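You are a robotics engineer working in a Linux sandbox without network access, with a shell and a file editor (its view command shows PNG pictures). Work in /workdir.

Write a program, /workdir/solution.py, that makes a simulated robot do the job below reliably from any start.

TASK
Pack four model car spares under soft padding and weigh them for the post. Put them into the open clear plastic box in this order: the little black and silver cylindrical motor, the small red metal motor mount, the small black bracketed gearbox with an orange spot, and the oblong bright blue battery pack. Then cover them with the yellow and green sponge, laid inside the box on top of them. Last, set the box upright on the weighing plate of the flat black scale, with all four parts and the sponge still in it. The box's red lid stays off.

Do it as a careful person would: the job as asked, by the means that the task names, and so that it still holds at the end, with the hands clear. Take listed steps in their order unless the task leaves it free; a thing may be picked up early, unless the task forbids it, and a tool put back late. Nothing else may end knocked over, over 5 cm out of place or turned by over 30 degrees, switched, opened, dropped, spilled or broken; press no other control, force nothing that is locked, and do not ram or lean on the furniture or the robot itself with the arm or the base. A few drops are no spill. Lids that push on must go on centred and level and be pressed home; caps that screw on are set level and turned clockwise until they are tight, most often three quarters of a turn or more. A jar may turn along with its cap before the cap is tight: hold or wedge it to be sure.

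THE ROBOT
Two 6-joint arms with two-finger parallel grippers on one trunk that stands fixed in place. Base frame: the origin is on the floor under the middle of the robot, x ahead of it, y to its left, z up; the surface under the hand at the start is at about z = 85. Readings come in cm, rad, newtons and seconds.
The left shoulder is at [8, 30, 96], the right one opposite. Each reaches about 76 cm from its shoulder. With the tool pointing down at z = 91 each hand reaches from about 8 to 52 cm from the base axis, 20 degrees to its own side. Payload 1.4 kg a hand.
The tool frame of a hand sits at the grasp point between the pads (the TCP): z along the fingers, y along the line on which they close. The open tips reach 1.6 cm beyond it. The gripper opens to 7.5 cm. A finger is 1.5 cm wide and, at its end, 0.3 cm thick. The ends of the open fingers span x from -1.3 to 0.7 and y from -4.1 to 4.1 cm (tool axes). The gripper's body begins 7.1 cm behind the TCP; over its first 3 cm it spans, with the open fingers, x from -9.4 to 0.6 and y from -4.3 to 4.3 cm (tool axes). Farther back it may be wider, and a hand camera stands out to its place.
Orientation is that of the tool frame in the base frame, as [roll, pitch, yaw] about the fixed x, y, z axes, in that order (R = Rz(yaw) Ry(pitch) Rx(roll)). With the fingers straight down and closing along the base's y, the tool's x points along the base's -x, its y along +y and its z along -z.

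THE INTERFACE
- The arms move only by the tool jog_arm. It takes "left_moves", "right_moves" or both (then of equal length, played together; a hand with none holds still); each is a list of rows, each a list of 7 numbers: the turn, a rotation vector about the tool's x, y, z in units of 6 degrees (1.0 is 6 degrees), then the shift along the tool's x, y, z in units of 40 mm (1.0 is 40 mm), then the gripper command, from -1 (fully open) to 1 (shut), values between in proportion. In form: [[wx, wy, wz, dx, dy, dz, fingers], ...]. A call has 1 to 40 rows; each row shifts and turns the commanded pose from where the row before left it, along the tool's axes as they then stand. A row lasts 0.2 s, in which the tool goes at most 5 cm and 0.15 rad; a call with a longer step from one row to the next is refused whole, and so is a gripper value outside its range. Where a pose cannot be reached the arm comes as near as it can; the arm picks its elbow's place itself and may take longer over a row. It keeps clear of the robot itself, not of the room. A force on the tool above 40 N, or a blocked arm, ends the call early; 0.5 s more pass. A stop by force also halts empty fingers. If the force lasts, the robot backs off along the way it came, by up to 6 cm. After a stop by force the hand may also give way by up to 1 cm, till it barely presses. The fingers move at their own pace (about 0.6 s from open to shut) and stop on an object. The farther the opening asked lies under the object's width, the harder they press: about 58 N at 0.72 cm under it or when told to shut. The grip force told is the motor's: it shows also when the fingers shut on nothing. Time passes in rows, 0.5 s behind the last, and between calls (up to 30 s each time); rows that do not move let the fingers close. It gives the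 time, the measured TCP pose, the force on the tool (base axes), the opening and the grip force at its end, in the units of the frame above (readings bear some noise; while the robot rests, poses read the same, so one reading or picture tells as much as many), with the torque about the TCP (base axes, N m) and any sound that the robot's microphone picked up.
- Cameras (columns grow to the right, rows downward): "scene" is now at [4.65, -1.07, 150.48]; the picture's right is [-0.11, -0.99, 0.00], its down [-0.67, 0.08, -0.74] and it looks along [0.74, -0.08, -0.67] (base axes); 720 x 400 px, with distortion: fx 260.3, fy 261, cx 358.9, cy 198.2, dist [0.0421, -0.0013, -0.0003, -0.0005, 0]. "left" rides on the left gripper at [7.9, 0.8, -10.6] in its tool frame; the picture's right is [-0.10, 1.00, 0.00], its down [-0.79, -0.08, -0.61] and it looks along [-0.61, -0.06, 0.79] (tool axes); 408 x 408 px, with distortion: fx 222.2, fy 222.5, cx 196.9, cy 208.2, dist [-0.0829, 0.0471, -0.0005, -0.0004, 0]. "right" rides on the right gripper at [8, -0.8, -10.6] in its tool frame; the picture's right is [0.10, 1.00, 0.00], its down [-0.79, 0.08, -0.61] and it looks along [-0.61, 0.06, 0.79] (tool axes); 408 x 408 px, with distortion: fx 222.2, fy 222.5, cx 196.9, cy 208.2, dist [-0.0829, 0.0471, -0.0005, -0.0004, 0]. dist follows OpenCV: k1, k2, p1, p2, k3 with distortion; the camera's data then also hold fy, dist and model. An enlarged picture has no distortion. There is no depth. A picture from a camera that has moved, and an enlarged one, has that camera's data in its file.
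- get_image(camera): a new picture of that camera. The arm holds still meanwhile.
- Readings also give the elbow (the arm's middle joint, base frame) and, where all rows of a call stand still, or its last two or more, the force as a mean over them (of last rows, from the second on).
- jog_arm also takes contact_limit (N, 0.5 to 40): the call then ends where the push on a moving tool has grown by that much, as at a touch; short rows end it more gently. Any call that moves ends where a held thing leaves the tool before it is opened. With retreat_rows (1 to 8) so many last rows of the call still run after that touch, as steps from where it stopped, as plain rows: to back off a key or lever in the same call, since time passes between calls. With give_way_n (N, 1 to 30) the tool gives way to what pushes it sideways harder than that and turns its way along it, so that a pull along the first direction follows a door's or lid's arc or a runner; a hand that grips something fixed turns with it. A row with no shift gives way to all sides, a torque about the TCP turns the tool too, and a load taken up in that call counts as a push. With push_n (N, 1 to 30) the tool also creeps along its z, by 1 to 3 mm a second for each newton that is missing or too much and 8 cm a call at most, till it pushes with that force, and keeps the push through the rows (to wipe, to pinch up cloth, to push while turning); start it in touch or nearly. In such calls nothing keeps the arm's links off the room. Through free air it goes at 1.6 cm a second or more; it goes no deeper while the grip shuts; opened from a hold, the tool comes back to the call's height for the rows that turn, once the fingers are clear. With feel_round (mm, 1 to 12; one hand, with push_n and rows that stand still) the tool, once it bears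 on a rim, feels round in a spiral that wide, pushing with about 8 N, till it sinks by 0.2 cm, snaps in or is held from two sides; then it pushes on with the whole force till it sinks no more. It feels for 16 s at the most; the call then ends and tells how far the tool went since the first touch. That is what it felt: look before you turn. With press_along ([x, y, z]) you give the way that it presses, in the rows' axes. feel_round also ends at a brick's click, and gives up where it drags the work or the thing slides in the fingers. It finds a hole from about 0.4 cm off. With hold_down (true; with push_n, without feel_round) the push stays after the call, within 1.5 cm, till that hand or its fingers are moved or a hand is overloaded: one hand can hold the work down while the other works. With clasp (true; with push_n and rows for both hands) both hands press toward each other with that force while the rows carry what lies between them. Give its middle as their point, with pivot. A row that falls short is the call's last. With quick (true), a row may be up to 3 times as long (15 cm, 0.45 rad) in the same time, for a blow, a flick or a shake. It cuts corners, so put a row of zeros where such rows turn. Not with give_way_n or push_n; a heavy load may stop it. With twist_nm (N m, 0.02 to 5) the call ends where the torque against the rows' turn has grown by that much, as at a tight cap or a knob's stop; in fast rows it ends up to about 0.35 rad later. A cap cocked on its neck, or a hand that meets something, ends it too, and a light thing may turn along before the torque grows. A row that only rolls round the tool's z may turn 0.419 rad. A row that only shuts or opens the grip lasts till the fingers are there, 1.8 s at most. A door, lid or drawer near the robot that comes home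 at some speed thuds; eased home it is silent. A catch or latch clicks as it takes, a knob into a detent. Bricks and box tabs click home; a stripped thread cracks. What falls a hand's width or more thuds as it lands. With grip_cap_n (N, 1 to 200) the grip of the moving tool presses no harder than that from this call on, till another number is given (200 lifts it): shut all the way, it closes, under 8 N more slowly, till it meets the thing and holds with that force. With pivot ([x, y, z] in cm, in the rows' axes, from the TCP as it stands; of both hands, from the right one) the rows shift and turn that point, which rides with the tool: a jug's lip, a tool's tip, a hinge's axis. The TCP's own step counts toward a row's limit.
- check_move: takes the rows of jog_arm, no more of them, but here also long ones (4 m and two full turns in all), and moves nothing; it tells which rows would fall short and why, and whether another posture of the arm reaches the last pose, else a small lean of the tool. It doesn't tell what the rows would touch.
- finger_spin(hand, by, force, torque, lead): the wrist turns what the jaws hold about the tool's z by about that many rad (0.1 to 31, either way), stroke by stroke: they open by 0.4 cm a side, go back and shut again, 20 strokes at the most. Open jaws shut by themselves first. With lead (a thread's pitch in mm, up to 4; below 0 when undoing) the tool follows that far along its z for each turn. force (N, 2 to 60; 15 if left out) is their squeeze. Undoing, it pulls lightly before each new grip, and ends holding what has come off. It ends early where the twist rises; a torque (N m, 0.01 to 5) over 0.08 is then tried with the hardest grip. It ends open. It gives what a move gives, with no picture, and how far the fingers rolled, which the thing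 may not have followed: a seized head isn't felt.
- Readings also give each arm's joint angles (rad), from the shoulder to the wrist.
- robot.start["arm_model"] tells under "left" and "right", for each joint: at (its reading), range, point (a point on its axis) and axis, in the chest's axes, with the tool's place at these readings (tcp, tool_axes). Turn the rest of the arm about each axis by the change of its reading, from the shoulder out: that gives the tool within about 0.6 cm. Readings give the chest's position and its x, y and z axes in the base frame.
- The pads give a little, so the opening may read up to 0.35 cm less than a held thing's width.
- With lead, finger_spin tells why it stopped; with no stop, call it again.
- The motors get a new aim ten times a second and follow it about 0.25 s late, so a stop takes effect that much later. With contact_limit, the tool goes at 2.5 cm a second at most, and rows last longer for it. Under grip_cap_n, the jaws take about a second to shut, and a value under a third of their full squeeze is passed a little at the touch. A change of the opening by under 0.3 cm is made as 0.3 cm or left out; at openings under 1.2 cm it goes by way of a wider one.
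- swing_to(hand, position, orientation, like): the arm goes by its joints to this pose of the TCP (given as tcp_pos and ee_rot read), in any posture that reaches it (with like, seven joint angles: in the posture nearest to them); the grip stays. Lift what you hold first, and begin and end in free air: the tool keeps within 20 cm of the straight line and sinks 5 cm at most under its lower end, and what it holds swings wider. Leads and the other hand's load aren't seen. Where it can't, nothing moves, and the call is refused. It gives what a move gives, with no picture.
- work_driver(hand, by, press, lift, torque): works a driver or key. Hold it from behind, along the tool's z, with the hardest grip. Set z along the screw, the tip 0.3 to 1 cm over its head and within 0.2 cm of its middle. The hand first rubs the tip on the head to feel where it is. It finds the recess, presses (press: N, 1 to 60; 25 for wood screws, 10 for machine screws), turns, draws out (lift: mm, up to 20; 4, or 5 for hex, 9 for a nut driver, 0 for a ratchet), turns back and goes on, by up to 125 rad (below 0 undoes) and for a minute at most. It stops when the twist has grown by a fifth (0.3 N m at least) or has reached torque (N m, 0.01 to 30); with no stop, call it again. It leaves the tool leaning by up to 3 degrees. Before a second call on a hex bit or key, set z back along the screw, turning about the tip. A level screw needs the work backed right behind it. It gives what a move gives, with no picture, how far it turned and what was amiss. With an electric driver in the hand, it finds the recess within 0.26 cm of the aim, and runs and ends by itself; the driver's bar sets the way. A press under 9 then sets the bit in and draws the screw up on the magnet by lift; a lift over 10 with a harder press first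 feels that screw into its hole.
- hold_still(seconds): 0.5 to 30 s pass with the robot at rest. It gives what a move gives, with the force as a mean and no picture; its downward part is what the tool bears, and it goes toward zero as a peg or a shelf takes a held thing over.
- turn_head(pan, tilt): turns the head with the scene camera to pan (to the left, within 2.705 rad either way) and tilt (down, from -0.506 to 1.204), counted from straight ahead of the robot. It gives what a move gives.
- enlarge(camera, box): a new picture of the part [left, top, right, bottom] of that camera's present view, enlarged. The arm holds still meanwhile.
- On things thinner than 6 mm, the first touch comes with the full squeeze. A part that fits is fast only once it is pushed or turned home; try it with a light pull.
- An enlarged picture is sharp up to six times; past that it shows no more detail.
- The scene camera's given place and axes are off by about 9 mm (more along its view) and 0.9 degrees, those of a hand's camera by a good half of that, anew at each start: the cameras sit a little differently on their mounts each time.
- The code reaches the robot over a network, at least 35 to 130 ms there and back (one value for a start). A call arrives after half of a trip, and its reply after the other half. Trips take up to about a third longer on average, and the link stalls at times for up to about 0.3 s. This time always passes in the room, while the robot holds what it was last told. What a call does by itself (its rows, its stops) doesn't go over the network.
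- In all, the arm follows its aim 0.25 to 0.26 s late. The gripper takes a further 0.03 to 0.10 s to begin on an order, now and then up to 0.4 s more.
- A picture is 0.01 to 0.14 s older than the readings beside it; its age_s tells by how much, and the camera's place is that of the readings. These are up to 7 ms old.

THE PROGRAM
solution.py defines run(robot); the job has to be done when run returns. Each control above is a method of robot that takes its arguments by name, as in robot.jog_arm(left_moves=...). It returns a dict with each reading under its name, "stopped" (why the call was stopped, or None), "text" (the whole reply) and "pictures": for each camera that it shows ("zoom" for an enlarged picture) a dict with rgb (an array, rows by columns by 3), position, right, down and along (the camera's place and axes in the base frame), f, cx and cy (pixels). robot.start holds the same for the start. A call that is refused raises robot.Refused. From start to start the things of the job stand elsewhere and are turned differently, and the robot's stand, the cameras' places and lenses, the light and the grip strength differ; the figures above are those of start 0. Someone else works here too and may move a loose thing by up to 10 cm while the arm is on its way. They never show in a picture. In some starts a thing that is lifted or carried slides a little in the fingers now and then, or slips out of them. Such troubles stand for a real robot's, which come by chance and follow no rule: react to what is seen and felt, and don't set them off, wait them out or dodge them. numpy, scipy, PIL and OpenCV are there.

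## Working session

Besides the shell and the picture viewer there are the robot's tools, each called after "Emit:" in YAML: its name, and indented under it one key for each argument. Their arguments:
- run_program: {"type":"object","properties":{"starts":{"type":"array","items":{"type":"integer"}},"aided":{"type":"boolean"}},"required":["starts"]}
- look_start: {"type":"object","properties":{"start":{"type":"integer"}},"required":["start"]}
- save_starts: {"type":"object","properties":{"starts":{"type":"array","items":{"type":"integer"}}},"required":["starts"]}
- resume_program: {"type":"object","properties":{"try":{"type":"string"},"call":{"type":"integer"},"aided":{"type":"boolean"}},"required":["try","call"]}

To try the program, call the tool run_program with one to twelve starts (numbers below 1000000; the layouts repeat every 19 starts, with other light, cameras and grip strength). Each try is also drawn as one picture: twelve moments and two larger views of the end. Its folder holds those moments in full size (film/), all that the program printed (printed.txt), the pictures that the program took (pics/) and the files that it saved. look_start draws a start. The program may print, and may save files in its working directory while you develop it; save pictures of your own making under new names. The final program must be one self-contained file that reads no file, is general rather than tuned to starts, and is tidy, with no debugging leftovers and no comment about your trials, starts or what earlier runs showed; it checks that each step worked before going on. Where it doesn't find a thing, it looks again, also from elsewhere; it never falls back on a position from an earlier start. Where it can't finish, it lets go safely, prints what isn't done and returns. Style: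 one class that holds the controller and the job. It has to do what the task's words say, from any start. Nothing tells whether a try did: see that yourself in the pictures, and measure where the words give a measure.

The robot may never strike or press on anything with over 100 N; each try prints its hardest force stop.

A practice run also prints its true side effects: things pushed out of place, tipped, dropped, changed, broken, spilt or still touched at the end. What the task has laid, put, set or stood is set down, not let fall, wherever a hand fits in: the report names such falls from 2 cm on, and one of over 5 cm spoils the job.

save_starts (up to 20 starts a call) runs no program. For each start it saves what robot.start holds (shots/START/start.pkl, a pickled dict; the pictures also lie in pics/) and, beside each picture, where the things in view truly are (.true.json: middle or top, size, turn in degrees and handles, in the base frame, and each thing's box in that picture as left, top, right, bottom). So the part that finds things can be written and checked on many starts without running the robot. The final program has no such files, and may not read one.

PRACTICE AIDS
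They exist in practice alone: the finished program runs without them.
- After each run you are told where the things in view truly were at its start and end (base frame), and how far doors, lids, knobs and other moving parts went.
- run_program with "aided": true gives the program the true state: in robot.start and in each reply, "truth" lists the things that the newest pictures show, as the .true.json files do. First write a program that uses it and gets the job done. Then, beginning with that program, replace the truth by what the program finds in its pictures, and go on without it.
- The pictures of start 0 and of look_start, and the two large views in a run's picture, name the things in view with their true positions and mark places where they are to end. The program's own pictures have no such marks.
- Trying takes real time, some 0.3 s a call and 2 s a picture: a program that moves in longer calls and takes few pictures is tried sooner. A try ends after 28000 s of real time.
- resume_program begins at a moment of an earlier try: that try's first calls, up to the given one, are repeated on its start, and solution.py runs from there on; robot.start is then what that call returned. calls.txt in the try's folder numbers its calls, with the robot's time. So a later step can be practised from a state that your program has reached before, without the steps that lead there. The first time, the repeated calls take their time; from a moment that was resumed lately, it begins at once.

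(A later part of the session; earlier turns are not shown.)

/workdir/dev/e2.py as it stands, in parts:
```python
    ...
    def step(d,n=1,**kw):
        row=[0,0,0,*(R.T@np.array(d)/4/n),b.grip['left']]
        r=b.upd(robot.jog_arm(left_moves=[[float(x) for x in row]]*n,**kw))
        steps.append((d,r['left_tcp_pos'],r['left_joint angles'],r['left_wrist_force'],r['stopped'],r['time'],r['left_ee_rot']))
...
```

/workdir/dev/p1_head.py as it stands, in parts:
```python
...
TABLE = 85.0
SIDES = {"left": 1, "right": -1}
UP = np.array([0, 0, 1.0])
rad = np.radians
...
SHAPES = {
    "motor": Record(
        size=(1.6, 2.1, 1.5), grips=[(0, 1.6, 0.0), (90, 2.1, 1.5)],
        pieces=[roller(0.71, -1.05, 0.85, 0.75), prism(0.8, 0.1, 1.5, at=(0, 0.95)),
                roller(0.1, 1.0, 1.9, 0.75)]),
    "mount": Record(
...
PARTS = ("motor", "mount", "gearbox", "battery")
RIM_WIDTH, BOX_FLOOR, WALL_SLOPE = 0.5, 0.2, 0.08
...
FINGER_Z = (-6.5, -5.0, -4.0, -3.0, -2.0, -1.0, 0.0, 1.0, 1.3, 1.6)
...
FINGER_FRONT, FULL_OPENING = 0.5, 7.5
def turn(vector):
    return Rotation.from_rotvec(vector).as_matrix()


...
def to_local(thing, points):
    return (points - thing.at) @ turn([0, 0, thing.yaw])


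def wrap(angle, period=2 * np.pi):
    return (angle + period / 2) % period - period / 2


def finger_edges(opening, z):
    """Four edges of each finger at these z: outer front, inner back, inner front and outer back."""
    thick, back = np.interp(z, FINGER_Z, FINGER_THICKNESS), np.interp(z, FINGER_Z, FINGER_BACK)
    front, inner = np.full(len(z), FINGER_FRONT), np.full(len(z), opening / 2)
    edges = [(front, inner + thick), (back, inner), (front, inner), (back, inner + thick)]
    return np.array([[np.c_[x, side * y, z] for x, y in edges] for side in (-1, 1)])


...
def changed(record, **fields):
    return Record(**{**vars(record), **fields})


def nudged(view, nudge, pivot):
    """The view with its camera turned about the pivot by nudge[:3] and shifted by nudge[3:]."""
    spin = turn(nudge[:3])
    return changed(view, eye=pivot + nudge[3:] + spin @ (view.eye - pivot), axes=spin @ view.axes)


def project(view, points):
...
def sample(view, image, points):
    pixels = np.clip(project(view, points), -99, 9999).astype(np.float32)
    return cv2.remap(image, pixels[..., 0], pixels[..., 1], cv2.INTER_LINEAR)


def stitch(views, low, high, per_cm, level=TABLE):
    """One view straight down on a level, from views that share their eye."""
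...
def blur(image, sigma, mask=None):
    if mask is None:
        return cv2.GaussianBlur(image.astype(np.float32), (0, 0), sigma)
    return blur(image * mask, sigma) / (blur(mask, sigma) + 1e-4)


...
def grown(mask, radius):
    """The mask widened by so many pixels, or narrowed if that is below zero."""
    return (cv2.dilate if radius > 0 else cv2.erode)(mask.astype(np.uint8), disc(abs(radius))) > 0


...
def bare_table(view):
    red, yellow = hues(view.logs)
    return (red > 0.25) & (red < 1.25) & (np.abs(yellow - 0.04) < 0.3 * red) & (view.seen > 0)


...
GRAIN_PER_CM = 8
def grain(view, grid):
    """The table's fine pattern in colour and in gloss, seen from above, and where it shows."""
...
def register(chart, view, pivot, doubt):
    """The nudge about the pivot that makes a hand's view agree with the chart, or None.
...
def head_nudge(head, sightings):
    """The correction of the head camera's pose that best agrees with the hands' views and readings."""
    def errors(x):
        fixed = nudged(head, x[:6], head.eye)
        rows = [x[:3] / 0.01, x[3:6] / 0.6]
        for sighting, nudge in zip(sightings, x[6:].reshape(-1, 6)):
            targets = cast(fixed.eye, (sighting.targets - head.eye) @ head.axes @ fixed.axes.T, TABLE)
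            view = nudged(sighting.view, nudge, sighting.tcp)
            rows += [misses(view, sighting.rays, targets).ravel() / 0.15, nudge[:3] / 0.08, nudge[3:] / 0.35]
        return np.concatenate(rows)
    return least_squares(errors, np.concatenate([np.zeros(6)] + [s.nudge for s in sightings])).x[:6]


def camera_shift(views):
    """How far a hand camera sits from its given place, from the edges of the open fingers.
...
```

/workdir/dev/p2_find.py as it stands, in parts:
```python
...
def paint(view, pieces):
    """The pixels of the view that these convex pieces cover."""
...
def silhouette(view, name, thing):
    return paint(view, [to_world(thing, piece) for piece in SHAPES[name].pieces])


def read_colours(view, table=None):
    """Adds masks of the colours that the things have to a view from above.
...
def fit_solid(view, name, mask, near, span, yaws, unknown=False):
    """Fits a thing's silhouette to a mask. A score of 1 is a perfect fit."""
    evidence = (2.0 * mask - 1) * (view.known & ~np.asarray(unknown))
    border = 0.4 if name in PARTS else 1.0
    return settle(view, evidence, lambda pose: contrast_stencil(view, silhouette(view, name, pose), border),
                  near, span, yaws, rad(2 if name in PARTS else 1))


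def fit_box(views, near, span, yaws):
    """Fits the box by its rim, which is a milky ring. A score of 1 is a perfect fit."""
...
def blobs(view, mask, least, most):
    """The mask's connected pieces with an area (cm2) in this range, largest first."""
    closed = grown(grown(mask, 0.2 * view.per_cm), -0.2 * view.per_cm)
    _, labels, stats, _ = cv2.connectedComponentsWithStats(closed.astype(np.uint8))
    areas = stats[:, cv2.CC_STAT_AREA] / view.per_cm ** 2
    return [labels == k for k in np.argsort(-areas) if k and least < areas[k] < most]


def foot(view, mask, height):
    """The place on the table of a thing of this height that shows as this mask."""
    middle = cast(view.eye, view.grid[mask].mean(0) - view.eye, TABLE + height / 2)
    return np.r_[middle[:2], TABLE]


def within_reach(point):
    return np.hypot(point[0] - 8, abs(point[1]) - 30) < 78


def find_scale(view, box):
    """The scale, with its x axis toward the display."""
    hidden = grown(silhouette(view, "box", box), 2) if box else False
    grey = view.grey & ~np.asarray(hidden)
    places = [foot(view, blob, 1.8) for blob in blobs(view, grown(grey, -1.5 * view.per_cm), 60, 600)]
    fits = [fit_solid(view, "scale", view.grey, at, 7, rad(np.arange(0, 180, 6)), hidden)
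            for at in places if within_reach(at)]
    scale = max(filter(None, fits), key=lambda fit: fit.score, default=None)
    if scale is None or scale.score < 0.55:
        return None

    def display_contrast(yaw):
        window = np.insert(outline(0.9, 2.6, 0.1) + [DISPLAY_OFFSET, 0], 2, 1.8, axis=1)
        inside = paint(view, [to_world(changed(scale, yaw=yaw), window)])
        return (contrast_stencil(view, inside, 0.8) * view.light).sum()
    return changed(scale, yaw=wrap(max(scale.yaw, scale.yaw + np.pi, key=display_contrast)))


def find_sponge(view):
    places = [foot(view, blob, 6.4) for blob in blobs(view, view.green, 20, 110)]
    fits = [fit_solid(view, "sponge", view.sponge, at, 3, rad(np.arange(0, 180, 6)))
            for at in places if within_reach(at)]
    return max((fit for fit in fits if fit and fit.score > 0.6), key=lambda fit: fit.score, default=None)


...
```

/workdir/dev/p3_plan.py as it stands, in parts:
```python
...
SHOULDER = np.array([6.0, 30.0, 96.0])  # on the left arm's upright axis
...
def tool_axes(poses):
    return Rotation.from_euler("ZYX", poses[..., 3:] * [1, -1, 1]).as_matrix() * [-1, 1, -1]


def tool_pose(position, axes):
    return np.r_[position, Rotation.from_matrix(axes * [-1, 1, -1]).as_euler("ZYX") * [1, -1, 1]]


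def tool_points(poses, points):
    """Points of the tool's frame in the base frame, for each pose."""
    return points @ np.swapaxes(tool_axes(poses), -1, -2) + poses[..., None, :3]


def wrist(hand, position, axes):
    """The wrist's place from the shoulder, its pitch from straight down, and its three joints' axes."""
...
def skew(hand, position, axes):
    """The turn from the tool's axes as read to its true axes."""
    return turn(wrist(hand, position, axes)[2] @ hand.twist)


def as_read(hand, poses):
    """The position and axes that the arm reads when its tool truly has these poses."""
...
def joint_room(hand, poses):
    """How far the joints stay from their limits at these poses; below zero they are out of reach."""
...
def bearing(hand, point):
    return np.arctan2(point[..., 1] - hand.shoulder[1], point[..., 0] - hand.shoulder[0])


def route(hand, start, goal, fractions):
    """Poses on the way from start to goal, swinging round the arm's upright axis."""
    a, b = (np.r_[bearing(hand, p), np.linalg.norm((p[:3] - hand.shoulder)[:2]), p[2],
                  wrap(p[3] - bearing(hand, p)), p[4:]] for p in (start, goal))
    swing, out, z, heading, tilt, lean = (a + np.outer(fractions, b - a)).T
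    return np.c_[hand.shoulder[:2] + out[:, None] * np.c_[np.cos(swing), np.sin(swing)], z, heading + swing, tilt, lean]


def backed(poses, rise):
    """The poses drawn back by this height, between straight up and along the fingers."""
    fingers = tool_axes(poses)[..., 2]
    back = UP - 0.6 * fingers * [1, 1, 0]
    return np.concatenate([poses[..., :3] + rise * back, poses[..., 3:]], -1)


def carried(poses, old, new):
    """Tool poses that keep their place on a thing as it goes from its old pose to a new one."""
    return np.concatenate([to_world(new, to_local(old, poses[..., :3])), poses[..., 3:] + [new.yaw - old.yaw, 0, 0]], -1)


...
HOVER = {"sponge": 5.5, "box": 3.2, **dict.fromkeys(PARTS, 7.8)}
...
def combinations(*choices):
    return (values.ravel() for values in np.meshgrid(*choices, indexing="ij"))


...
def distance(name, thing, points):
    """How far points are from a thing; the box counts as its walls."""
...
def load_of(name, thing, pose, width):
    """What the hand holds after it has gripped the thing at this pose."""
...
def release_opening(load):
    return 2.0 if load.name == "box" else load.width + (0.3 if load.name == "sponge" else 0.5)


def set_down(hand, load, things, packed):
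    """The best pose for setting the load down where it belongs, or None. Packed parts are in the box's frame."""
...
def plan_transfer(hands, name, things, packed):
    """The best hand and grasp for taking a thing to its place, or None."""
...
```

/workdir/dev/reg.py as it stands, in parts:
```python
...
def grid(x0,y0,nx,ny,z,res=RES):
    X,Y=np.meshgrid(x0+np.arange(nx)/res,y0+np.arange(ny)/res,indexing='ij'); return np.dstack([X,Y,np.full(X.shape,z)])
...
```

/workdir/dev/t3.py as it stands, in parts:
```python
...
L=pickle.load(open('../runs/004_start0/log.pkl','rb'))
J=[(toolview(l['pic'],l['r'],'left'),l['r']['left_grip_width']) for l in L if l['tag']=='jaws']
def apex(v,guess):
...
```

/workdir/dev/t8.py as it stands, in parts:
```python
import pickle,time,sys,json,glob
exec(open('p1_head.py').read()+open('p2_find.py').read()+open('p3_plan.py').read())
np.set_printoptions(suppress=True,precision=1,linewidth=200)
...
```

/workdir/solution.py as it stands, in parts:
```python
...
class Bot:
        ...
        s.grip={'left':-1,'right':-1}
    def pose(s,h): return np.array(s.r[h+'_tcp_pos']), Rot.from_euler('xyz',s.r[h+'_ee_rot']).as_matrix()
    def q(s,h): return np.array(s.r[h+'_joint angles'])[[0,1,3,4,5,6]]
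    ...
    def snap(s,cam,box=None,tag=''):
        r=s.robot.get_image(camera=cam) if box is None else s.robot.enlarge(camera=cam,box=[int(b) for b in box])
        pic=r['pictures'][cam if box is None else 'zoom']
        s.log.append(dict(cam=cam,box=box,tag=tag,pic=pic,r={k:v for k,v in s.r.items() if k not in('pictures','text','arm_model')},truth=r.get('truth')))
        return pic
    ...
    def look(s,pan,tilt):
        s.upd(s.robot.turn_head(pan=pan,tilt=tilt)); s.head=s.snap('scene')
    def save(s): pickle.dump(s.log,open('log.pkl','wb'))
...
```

```bash
cd /workdir/dev && python - <<'E'
s=open('p2_find.py').read()
a=s.index('def find_sponge'); 
s=s[:a]+'''def find_sponge(view, hidden):
    places = [foot(view, blob, 6.4) for blob in blobs(view, view.green & ~hidden, 20, 110)]
    fits = [fit_solid(view, "sponge", view.sponge, at, 3, rad(np.arange(0, 180, 6)), hidden)
            for at in places if within_reach(at)]
    return max((fit for fit in fits if fit and fit.score > 0.6), key=lambda fit: fit.score, default=None)


def part_mask(view, name):
    """The pixels that may belong to this part, or to the sponge."""
    if name in ("mount", "sponge"):
        return view.vivid if name == "mount" else view.sponge
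    return view.grey | (view.blue if name == "battery" else view.vivid)


def spot_parts(view, taken):
    """Rough places of small things that lie alone on the table, each with the parts that it may be."""
    spots = []
    for names, mask, least, most in ((["battery"], view.blue, 2.5, 18), (["mount"], view.vivid, 1.0, 7),
                                     (["motor", "gearbox"], view.grey, 1.8, 13)):
        for blob in blobs(view, mask & ~taken, least, most):
            at = foot(view, blob, 1.1)
            depth = cv2.distanceTransform(blob.astype(np.uint8), cv2.DIST_L2, 3).max() / view.per_cm
            around = grown(blob, 1.2 * view.per_cm) & ~grown(blob, 0.6 * view.per_cm) & view.known & ~taken
            alone = (around & bare_table(view)).sum() > 0.5 * around.sum()
            if within_reach(at) and alone and (len(names) == 1 or depth > 0.45):
                spots.append(Record(at=at, names=names))
                taken = taken | grown(paint(view, [view.grid[blob]]), 0.7 * view.per_cm if "battery" in names else 2)
    return spots


def fit_part(views, table, name, near, yaws=rad(np.arange(0, 360, 10))):
    """Fits a part, or the sponge, in a close view. Its shine is the share of it that is not dark."""
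    reach = SHAPES[name].size[0] + 4
    view = read_colours(stitch(views, near[:2] - reach, near[:2] + reach, 20 if name in PARTS else 10), table)
    fit = fit_solid(view, name, part_mask(view, name), near, 1.5, yaws)
    if fit is None:
        return None
    body = silhouette(view, name, fit) & view.grey
    return changed(fit, shine=(view.light[body] > -0.15).sum() / max(body.sum(), 1))


def clutter_map(view, taken):
    """How far each place on the table is from the things that have no part in the job."""
    other = grown(view.known & ~taken & ~bare_table(view), -0.3 * view.per_cm)
    other = np.any([np.zeros_like(other)] + blobs(view, other, 14, np.inf), 0)
    gaps = cv2.distanceTransform((~other).astype(np.uint8), cv2.DIST_L2, 5) / view.per_cm - 0.3
    return Record(gaps=gaps, origin=view.grid[0, 0, :2], per_cm=view.per_cm)


'''
s=s.replace('''def find_scale(view, box):
    """The scale, with its x axis toward the display."""
    hidden = grown(silhouette(view, "box", box), 2) if box else False
    grey = view.grey & ~np.asarray(hidden)
''','''def find_scale(view, hidden):
    """The scale, with its x axis toward the display."""
    grey = view.grey & ~hidden
''')
open('p2_find.py','w').write(s)
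E
cat > p4_job.py <<'E'
# ------------------------------------------------------------------------------------ the packer

CHART_LOW, CHART_HIGH = np.array([28.0, -58.0]), np.array([92.0, 50.0])
WORK_MIDDLE = np.array([55.0, -2.0, TABLE])
CHART_TILES = [[x, y, TABLE] for x, y in ((46, 20), (68, 22), (46, -24), (68, -26), (56, -2))]
TRAVEL_Z, TRIES = 97.5, 6
GRIP_FORCE = {"sponge": 8.0, "box": 200.0, **dict.fromkeys(PARTS, 25.0)}


def lifted(pose, z):
    return np.r_[pose[:2], max(pose[2], z), pose[3:]]


def mounted(view, pose):
    """A view given in the tool's frame, in the base frame."""
    axes = tool_axes(pose)
    return changed(view, eye=pose[:3] + axes @ view.eye, axes=axes @ view.axes)


class Packer:
    """Moves the arms, keeps track of the things, and does the job step by step."""

    def __init__(self, robot):
        self.robot, self.state = robot, dict(robot.start)
        self.hands = [Record(name=name, side=side, shoulder=SHOULDER * [1, side, 1], shift=np.zeros(3),
                             twist=np.zeros(3), lens=np.zeros(3), opening=FULL_OPENING, load=None)
                      for name, side in SIDES.items()]
        self.head, self.head_fix, self.chart, self.table = None, np.zeros(6), None, None
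        self.things, self.packed = {}, {}

    # ---- moving

    def call(self, control, **arguments):
        reply = getattr(self.robot, control)(**arguments)
        self.state.update(reply)
        return reply

    def reading(self, hand):
        return (np.array(self.state[hand.name + "_tcp_pos"], float),
                Rotation.from_euler("xyz", self.state[hand.name + "_ee_rot"]).as_matrix())

    def pose(self, hand):
        """Where the tool truly is, as far as its camera has shown."""
        position, axes = self.reading(hand)
        return tool_pose(position + hand.shift, skew(hand, position, axes) @ axes)

    def jog(self, hand, steps, **limits):
        """Plays rows of six numbers with the hand's opening, and tells whether they ran to their end."""
        rows = [[*map(float, step), 1 - 2 * hand.opening / FULL_OPENING] for step in steps]
        return all(not self.call("jog_arm", **{hand.name + "_moves": rows[first:first + 40]}, **limits)["stopped"]
                   for first in range(0, len(rows), 40))

    def move(self, hand, goal, pace=3.0, **limits):
        """Goes to a pose at about this many cm a row, easing in and out."""
        start = self.pose(hand)
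        way = route(hand, start, goal, np.linspace(0, 1, 9))
        turns = Rotation.from_matrix(tool_axes(way))
        length = np.maximum(np.linalg.norm(np.diff(way[:, :3], axis=0), axis=1),
                            34 * (turns[:-1].inv() * turns[1:]).magnitude()).max() * 8
        times = np.linspace(0, 1, int(length / pace) + 2)
        position, axes = as_read(hand, route(hand, start, goal, times - 0.07 * np.sin(2 * np.pi * times)))
        turns = Rotation.from_matrix(axes)
        steps = np.c_[(turns[:-1].inv() * turns[1:]).as_rotvec() / rad(6),
                      turns[:-1].inv().apply(np.diff(position, axis=0)) / 4]
        return self.jog(hand, steps, **limits)

    def miss(self, hand, goal):
        return np.linalg.norm(self.pose(hand)[:3] - goal[:3])

    def settle_at(self, hand, goal, tolerance, pace=1.0, **limits):
        """Moves to a pose and makes up for what the soft joints fall short by."""
        for _ in range(3):
            if not self.move(hand, goal, pace, **limits):
                return False
            if self.miss(hand, goal) < tolerance:
                break
        return True

    def above(self, hand, pose, z):
        """The pose raised to this height, tilted and drawn in as far as the arm needs for that."""
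        inward, tilt = combinations(np.arange(0, 25, 0.5), rad([0, 5, -5, 10, -10]))
        poses = np.tile(lifted(pose, z), (len(tilt), 1))
        poses[:, :2] -= np.outer(inward, [np.cos(bearing(hand, pose)), np.sin(bearing(hand, pose))])
        poses[:, 4] += tilt
        return poses[np.argmin(inward + 12 * np.abs(tilt) + 100 * (joint_room(hand, poses) < 0.03))]

    def travel(self, hand, goal, z=TRAVEL_Z, pace=3.0):
        """Goes to a pose by way of a height that clears the things on the table."""
        for pose in (self.above(hand, self.pose(hand), z), self.above(hand, goal, z), goal):
            if self.miss(hand, pose) > 0.6 and not self.move(hand, pose, pace):
                return False
        return True

    def park(self, hand):
        """Takes the hand out to its side, clear of the table and of the head's view."""
        hand.opening = FULL_OPENING
        self.travel(hand, np.array([22, hand.side * 55, 101, hand.side * rad(57), rad(10), 0]))

    def set_fingers(self, hand, opening, **limits):
        hand.opening = opening
        self.jog(hand, np.zeros((4, 6)), **limits)

    def width(self, hand):
        return self.state[hand.name + "_grip_width"]

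    # ---- seeing

    def zoom(self, point, half):
        """The head's enlarged view round a point; half is half its height in the camera's own pixels."""
        half = np.array([1.8 * half, half])
        size = np.array(self.head.seen.shape[::-1])
        middle = np.clip(project(nudged(self.head, self.head_fix, self.head.eye), np.array(point)), half, size - half)
        reply = self.robot.enlarge(camera="scene", box=[int(v) for v in np.r_[middle - half, middle + half]])
        return nudged(make_view(reply["pictures"]["zoom"]), self.head_fix, self.head.eye)

    def hand_view(self, hand):
        """A new picture of the hand's camera, in the tool's frame, without the fingers and their load."""
        view = make_view(self.robot.get_image(camera=hand.name)["pictures"][hand.name])
        position, axes = self.reading(hand)
        view = changed(view, eye=axes.T @ (view.eye - position) + hand.lens, axes=axes.T @ view.axes)
        edges = finger_edges(self.width(hand), np.array(FINGER_Z))
        pieces = [finger[:, k:k + 2].reshape(-1, 3) for finger in edges for k in range(len(FINGER_Z) - 1)]
        if hand.load and hand.load.name != "box":
            pieces.append(hand.load.corners)
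        return changed(view, seen=(~grown(paint(view, pieces), 4)).astype(np.float32))

    def look(self, hand):
        """Corrects the hand's pose by the table's grain, and gives its camera's view."""
        view, pose = self.hand_view(hand), self.pose(hand)
        match = register(self.chart, mounted(view, pose), pose[:3], 0.4)
        if match and np.linalg.norm(hand.shift + match.nudge[3:]) < 2.0:
            self.correct(hand, self.reading(hand), turn(match.nudge[:3]) @ tool_axes(pose), pose[:3] + match.nudge[3:])
        return mounted(view, self.pose(hand))

    @staticmethod
    def correct(hand, reading, true_axes, true_position):
        position, axes = reading
        hand.shift = true_position - position
        hand.twist = np.linalg.solve(wrist(hand, position, axes)[2], Rotation.from_matrix(true_axes @ axes.T).as_rotvec())

    def make_chart(self, tiles):
        self.chart = stitch(tiles, CHART_LOW, CHART_HIGH, GRAIN_PER_CM)
        self.chart.pattern = grain(self.chart, self.chart.grid)[0]
        self.table = read_colours(self.chart).table

    def vantages(self, hand):
        """Poses from which the hand sees much bare table, best first and well apart."""
        swing, out = combinations(rad(np.arange(-55, 56, 5)), np.arange(38, 57, 3))
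        spots = hand.shoulder[:2] + out[:, None] * np.c_[np.cos(swing), np.sin(swing)]
        poses = np.c_[spots, np.full(len(out), TRAVEL_Z), swing, rad(np.clip(1.8 * (out - 36), 5, 35)), 0 * out]
        bare = blur(bare_table(self.chart), 5 * GRAIN_PER_CM)
        scores = sample(self.chart, bare, np.insert(spots, 2, TABLE, axis=1)[None])[0] - 0.004 * out
        free = (joint_room(hand, poses) > 0.03) & (distance("clutter", self.things["clutter"], poses[:, :3] * [1, 1, 0]) > 5)
        chosen = []
        for pose in poses[free][np.argsort(-scores[free])]:
            if all(np.linalg.norm(pose[:2] - other[:2]) > 12 for other in chosen):
                chosen.append(pose)
        return chosen

    def calibrate(self, hand):
        """Finds the hand camera's place on the hand, and matches two of its views with the chart."""
        sightings = []
        for pose in self.vantages(hand)[:5]:
            self.travel(hand, pose)
            view, reading = self.hand_view(hand), self.reading(hand)
            shift = camera_shift([view])
            hand.lens = hand.lens + shift
            view = mounted(changed(view, eye=view.eye + shift), tool_pose(*reading))
            match = register(self.chart, view, reading[0], 1.0)
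            if match:
                sightings.append(changed(match, view=view, tcp=reading[0], hand=hand, reading=reading))
            if len(sightings) == 2:
                break
        self.park(hand)
        if not sightings:
            raise RuntimeError(f"the {hand.name} hand's camera does not recognise the table")
        return sightings

    def set_up(self):
        """Clears the head's view, charts the table, and brings the three cameras into agreement."""
        for hand in self.hands:
            self.park(hand)
        self.call("turn_head", pan=0.0, tilt=0.9)
        self.head = make_view(self.robot.get_image(camera="scene")["pictures"]["scene"])
        tiles = [self.zoom(point, 50) for point in CHART_TILES] + [self.zoom(WORK_MIDDLE, 100)]
        self.make_chart(tiles)
        self.survey(tiles, ())
        sightings = [sighting for hand in self.hands for sighting in self.calibrate(hand)]
        self.head_fix, *nudges = head_nudge(self.head, sightings)
        for sighting, nudge in zip(sightings, nudges):
            position, axes = sighting.reading
            self.correct(sighting.hand, sighting.reading, turn(nudge[:3]) @ axes, position + nudge[3:])
        self.make_chart([nudged(tile, self.head_fix, self.head.eye) for tile in tiles])

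    def refit_box(self, views, span):
        """The box, if it stands within span of its last known place; its x axis keeps its direction."""
        old = self.things["box"]
        box = fit_box(views, old.at, span, old.yaw + rad(np.arange(-88, 91, 4) if span > 3 else np.arange(-8, 9, 4)))
        return box if box and box.score > 0.3 else None

    def survey(self, views, wanted):
        """Finds the box, the scale, the sponge, the wanted parts and the clutter in the head's views."""
        view = read_colours(stitch(views, CHART_LOW, CHART_HIGH, 8), self.table)
        box = self.refit_box(views, 14) if "box" in self.things else None
        if box is None:
            box = fit_box(views, WORK_MIDDLE, 32, rad(np.arange(-180, 0, 4)))
        things = {"box": box} if box and box.score > 0.3 else {}
        taken = grown(silhouette(view, "box", box), 3) if things else np.zeros_like(view.known)
        for name, thing in (("scale", find_scale(view, taken)), ("sponge", find_sponge(view, taken))):
            if thing:
                things[name] = thing
                taken = taken | grown(silhouette(view, name, thing), 3)
        spots = spot_parts(view, taken)
        things.update(self.name_parts(spots, wanted))
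        for spot in spots:
            taken = taken | grown(silhouette(view, "battery", Record(at=spot.at, yaw=0)), 8)
        self.things = {**things, "clutter": clutter_map(view, taken)}

    def name_parts(self, spots, wanted):
        """Tells by close views which of the small things is which part."""
        fits = {}
        for index, spot in enumerate(spots):
            names = [name for name in spot.names if name in wanted]
            known = [name for name in names if name in self.things and np.linalg.norm(self.things[name].at - spot.at) < 0.8]
            if known and known[0] != wanted[0]:
                fits[index, known[0]] = self.things[known[0]]
            elif names:
                views = [self.zoom(spot.at, 25)]
                fits.update({(index, name): fit_part(views, self.table, name, spot.at) for name in names})
        merits = {key: fit.score + {"motor": 2, "gearbox": -2}.get(key[1], 0) * (fit.shine - 0.15)
                  for key, fit in fits.items() if fit and fit.score > 0.4}
        parts, used = {}, set()
        for index, name in sorted(merits, key=merits.get, reverse=True):
            if name not in parts and index not in used:
                parts[name] = fits[index, name]
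                used.add(index)
        return parts

    # ---- handling

    def refit(self, view, name):
        """The thing as the hand sees it, if it is still at its last known place."""
        old = self.things[name]
        if name == "box":
            return self.refit_box([view], 2.0)
        new = fit_part([view], self.table, name, old.at, old.yaw + rad(np.arange(-20, 21, 10)))
        return new if new and new.score > 0.4 else None

    def descend(self, hand, pose, rises):
        """Goes down to a pose in stages, gently. Tells whether the hand got there."""
        for rise in rises:
            if not self.settle_at(hand, backed(pose, rise), 0.22 if rise == rises[-1] else 0.45, contact_limit=18):
                break
        return self.miss(hand, pose) < 0.6

    def holds(self, hand):
        least = {"box": 0.05, "sponge": 1.5}.get(hand.load.name, 0.6)
        return self.width(hand) > least

    def pick(self, name, plan):
        """Takes the thing up, and tells whether the hand holds it."""
        hand, old = plan.hand, self.things[name]
        hand.opening = FULL_OPENING if name == "box" else plan.opening
        if not self.travel(hand, backed(plan.pose, 7.8)):
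            return False
        new = self.refit(self.look(hand), name)
        if new is None:
            return False
        self.things[name] = new
        pose = carried(plan.pose, old, new)
        hand.opening = plan.opening
        if self.descend(hand, pose, (2.8, 1.4, 0)):
            self.set_fingers(hand, 0.0, grip_cap_n=GRIP_FORCE[name])
            self.set_fingers(hand, 0.0)
            hand.load = load_of(name, new, self.pose(hand), plan.width)
            if self.holds(hand):
                self.settle_at(hand, backed(pose, HOVER[name]), 0.6, 1.5)
                if self.holds(hand):
                    return True
        hand.load = None
        self.set_fingers(hand, plan.opening)
        self.move(hand, backed(pose, 7.8), 2.0)
        return False

    def put(self, hand):
        """Sets the load down at its place, and tells whether it was still in the hand by then."""
        load, name = hand.load, hand.load.name
        for _ in range(3):
            place = set_down(hand, load, self.things, self.packed)
            if place is None:
                raise RuntimeError(f"there is no way to set the {name} down")
            if name == "box":
                self.move(hand, backed(place.pose, 1.5), 1.5)
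                self.look(hand)
                pose = place.pose
                break
            hover = backed(place.pose, HOVER[name])
            self.travel(hand, hover, min(hover[2], self.pose(hand)[2]) if name in PARTS else hover[2], 2.2)
            if not self.holds(hand):
                break
            view, old = self.look(hand), self.things["box"]
            self.things["box"] = self.refit_box([view], 2.0) or self.refit_box([view], 12) or old
            pose = carried(place.pose, old, self.things["box"])
            if np.linalg.norm(pose[:3] - place.pose[:3]) < 1.5:
                break
        if not self.holds(hand):
            hand.load = None
            return False
        self.descend(hand, pose, (0,) if name == "box" else (3.5, 1.5, 0))
        held = self.holds(hand)
        middle = tool_points(self.pose(hand), load.corners).mean(0)
        self.set_fingers(hand, release_opening(load))
        hand.load = None
        self.move(hand, backed(pose, 3.0), 1.0)
        self.move(hand, backed(pose, 7.8), 2.0)
        if name in PARTS:
            box = self.things["box"]
            self.packed[name] = Record(at=np.r_[to_local(box, middle)[:2], BOX_FLOOR], yaw=pose[3] + load.yaw - box.yaw)
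        self.set_fingers(hand, FULL_OPENING)
        self.look(hand)
        return held

    def transfer(self, name):
        for _ in range(TRIES):
            self.survey([self.zoom(WORK_MIDDLE, 100)], [part for part in PARTS if part not in self.packed])
            self.zoom(self.things["box"].at + 2 * UP, 33)
            if name not in self.things:
                raise RuntimeError(f"the {name} is not to be seen")
            plan = plan_transfer(self.hands, name, self.things, self.packed)
            if plan is None:
                raise RuntimeError(f"the {name} is out of reach")
            done = self.pick(name, plan) and self.put(plan.hand)
            self.park(plan.hand)
            if done:
                return
        raise RuntimeError(f"the {name} could not be brought to its place")

    def run(self):
        steps = [*PARTS, "sponge", "box"]
        try:
            self.set_up()
            while steps:
                self.transfer(steps[0])
                steps.pop(0)
            self.zoom(self.things["scale"].at + 2 * UP, 50)
        except (RuntimeError, self.robot.Refused) as trouble:
            print(f"Not done: {', '.join(steps)} ({trouble}).")


def run(robot):
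    Packer(robot).run()
E
python - <<'E'
s=open('p1_head.py').read()
s=s.replace('''    """The correction of the head camera's pose that best agrees with the hands' views and readings."""''','''    """The nudges of the head's camera and of each sighting that make the views and readings agree best."""''')
s=s.replace("np.concatenate([np.zeros(6)] + [s.nudge for s in sightings])).x[:6]","np.concatenate([np.zeros(6)] + [s.nudge for s in sightings])).x.reshape(-1, 6)")
open('p1_head.py','w').write(s)
E
cat > p9_dev.py <<'E'


# ======== development logging (not part of the final program)
import pickle, time, traceback
np.set_printoptions(suppress=True, precision=2, linewidth=200)
_LOG = open('dev.log', 'w'); _PICS = []; _P = [None]; _TRUTH = {}
_NAMES = {'motor': 'brushless motor', 'mount': 'motor mount', 'gearbox': 'small bracketed gearbox', 'battery': 'small battery pack', 'sponge': 'sponge', 'box': 'food box', 'scale': 'scale'}
def _log(*a):
    print('%6.1f' % _P[0].state.get('time', 0), *a, file=_LOG, flush=True)
def _fmt(x):
    if isinstance(x, Record):
        if hasattr(x, 'at'): return '(%.2f,%.2f,%.1f y%.0f s%.2f%s)' % (*x.at, np.degrees(x.yaw), getattr(x, 'score', 0), ' sh%.2f' % x.shine if hasattr(x, 'shine') else '')
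        if hasattr(x, 'side'): return x.name
        if hasattr(x, 'pose'): return '<cost %.1f %s %s>' % (x.cost, _fmt(x.pose), _fmt(getattr(x, 'hand', '')))
        if hasattr(x, 'rays'): return '<n%d rot %s shift %s>' % (len(x.rays), np.degrees(x.nudge[:3]), x.nudge[3:])
        if hasattr(x, 'logs'): return 'view'
        return 'rec'
    if isinstance(x, np.ndarray) and x.shape == (6,): return '[%.2f %.2f %.2f | %.0f %.0f %.0f]' % (*x[:3], *np.degrees(x[3:]))
    if isinstance(x, np.ndarray) and x.size > 8: return 'arr'
    if isinstance(x, dict): return ' '.join(f'{k}:{_fmt(v)}' for k, v in x.items() if k != 'clutter')
    if isinstance(x, (list, tuple)): return '[' + ','.join(_fmt(v) for v in x) + ']'
    if isinstance(x, float): return '%.2f' % x
    return str(x)
def _wrap_fn(name, args=()):
    f = globals().get(name)
    if f is None: return
    def g(*a, **k):
        t = time.process_time(); r = f(*a, **k)
        _log('   ', name, *[_fmt(a[i]) for i in args], '->', _fmt(r), '%.1fs' % (time.process_time() - t)); return r
    globals()[name] = g
for _n, _a in (('register', ()), ('fit_box', (2,)), ('fit_part', (2,)), ('plan_transfer', (1,)), ('camera_shift', ()), ('find_scale', ()), ('find_sponge', ()), ('showing', (1,)), ('plan_drag', (1,))): _wrap_fn(_n, _a)
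_mv = make_view
def make_view(p):
    v = _mv(p); v.picture = p; return v
def _keep(tag, v):
    p = _P[0]
    _PICS.append(dict(tag=tag, time=p.state.get('time'), picture=v.picture, eye=v.eye, axes=v.axes, seen=np.packbits(v.seen > 0), table=p.table,
                      things={k: t for k, t in p.things.items() if k != 'clutter'}, packed=dict(p.packed), truth=dict(_TRUTH), step=getattr(p, '_step', None)))
    _log('    pic', len(_PICS) - 1, tag)
def _wrap(name, before=False, after=None):
    f = getattr(Packer, name, None)
    if f is None: return
    def g(self, *a, **k):
        _P[0] = self
        if name == 'transfer': self._step = a[0]
        if before: _log(name.upper(), *[_fmt(x) for x in a])
        r = f(self, *a, **k)
        if after: after(self, r, *a, **k)
        elif before: _log(name, '->', _fmt(r))
        return r
    setattr(Packer, name, g)
def _after_move(self, r, hand, goal, *a, **k):
    p = self.pose(hand); e = p - goal; e[3:] = wrap(e[3:])
    _log('  move', hand.name[0], _fmt(goal), 'err', e[:3], np.degrees(e[3:]).round(1), 'w%.2f' % self.width(hand), 'F', np.round(self.state[hand.name + '_wrist_force']), self.state['stopped'] or '',
         *[l for l in self.state['text'].split('\n') if 'reach' in l or 'ound' in l or 'heard' in l])
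def _after_call(self, r, *a, **k):
    for t in r.get('truth') or []: _TRUTH[t['name']] = t
def _truth():
    return ' '.join('%s(%.2f,%.2f,%.2f y%.0f)' % (k[:3], *_TRUTH[n]['centre'], _TRUTH[n].get('yaw', 0)) for k, n in _NAMES.items() if n in _TRUTH and 'centre' in _TRUTH[n])
for _n in ('transfer', 'pick', 'put', 'park', 'descend', 'draw_nearer', 'search', 'is_placed', 'let_go', 'put_back'): _wrap(_n, True)
_wrap('move', after=_after_move)
_wrap('set_fingers', after=lambda s, r, h, o, **k: _log('  fingers', o, k, '-> w%.2f' % s.width(h), 'grip', s.state[h.name + '_gripper_force'], 'pose', _fmt(s.pose(h)), 'F', np.round(s.state[h.name + '_wrist_force']), s.state['stopped'] or ''))
_wrap('zoom', after=lambda s, r, p, h: _keep('zoom%d' % h, r))
_wrap('look', after=lambda s, r, h: (_keep('look' + h.name[0] + ('H' if h.load else ''), r), _log('    bias', h.shift, np.degrees(h.twist), _truth())))
_wrap('survey', after=lambda s, r, *a: _log('  survey', _fmt(s.things), '\n        truth', _truth()))
_wrap('set_up', after=lambda s, r: _log('head', np.degrees(s.head_fix[:3]), s.head_fix[3:], [(h.lens, h.shift, np.degrees(h.twist)) for h in s.hands]))
class _Spy:
    def __init__(s, r): s._r = r
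    def __getattr__(s, n):
        f = getattr(s._r, n)
        if n in ('get_image', 'enlarge'):
            def g(**k):
                r = f(**k)
                for t in r.get('truth') or []: _TRUTH[t['name']] = t
                return r
            return g
        return f
def run(robot):
    p = Packer(_Spy(robot)); _P[0] = p
    try: p.run()
    except Exception: _log(traceback.format_exc()); print(traceback.format_exc()[-600:])
    finally: pickle.dump(_PICS, open('pics.pkl', 'wb')); _log('END cpu %.0f' % time.process_time())
E
cat > build.sh <<'E'
#!/bin/bash
cd /workdir/dev
cat p1_head.py p2_find.py p3_plan.py p4_job.py > clean.py
if [ "$1" = final ]; then cp clean.py ../solution.py; else cat clean.py p9_dev.py > ../solution.py; fi
python -m py_compile clean.py && (python -m pyflakes clean.py 2>/dev/null || true); wc -l clean.py
E
chmod +x build.sh; ./build.sh
```

```text
1058 clean.py
```

Emit:
run_program:
  starts: [2]
  aided: true

```text
start 2: the program ran to its end; ended at 291 s after 171 calls; force stops 0; side effects: stock is still touched; sponge is still touched; picture: runs/006_start2/film.png
truly, at the start (base frame, cm): brushless motor middle [43.1, 16.8, 85.8], turned 4.0 degrees; food box middle [45.0, -5.0, 88.0], turned -90.0 degrees; motor mount middle [55.8, 19.7, 85.5], turned -108.0 degrees; small bracketed gearbox middle [60.4, 9.4, 85.6], turned 109.0 degrees; small battery pack middle [45.0, 9.3, 85.5], turned 174.0 degrees; sponge middle [50.8, -23.1, 86.6]; scale pan top [59.2, -5.0, 86.8], turned 90.0 degrees; scale middle [61.0, -5.0, 85.9], turned 90.0 degrees; scale tare button middle [69.6, 0.5, 86.9], slid to -0.0 (shut 0.0, open 0.2); front right wheel middle [73.1, -58.0, 96.6], turned to -0.0 degrees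 (shut 0.0, open 360.0); light kit lead middle [74.3, -58.5, 85.9], turned -90.0 degrees
truly, at the end (base frame, cm): brushless motor middle [22.9, -58.2, 95.7], turned -61.0 degrees; food box middle [22.0, -55.2, 98.3], turned 124.0 degrees; motor mount middle [24.7, -56.5, 95.6], turned 123.0 degrees; small bracketed gearbox middle [22.6, -55.3, 96.1], turned -42.0 degrees; small battery pack middle [20.7, -52.7, 96.7], turned 28.0 degrees; sponge middle [22.0, -55.4, 98.6]; scale pan top [59.2, -5.0, 86.8], turned 90.0 degrees
truly, parts that move: scale tare button slides from 0 (shut) to 2 (open) mm: -0 at the start, -0 to -0 on the way, -0 at the end; front right wheel turns from 0 (shut) to 360 (open) degrees: -0 at the start, -0 to -0 on the way, -0 at the end; front left wheel turns from 0 (shut) to 360 (open) degrees: -0 at the start, -0 to -0 on the way, -0 at the end; battery strap turns from 0 (shut) to 180 (open) degrees: 180 at the start, 180 to 180 on the way, 180 at the end; left steering knuckle turns from 0 (shut) to 28 (open) degrees: 0 at the start, 0 to 0 on the way, 0 at the end; steering tie rod turns from 0 (shut) to 30 (open) degrees: -0 at the start, -0 to -0 on the way, -0 at the end; radio power switch slides from 0 (shut) to 10 (open) mm: 0 at the start, 0 to 0 on the way, 0 at the end; throttle stick turns from 0 (shut) to 25 (open) degrees: 0 at the start, 0 to 0 on the way, 0 at the end
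Traceback (most recent call last):
  File "solution.py", line 1138, in run
    try: p.run()
         ~~~~~^^
  File "solution.py", line 1050, in run
    self.transfer(steps[0])
    ~~~~~~~~~~~~~^^^^^^^^^^
  File "solution.py", line 1105, in g
    r = f(self, *a, **k)
  File "solution.py", line 1033, in transfer
    self.zoom(self.things["box"].at + 2 * UP, 33)
              ~~~~~~~~~~~^^^^^^^
KeyError: 'box'
```

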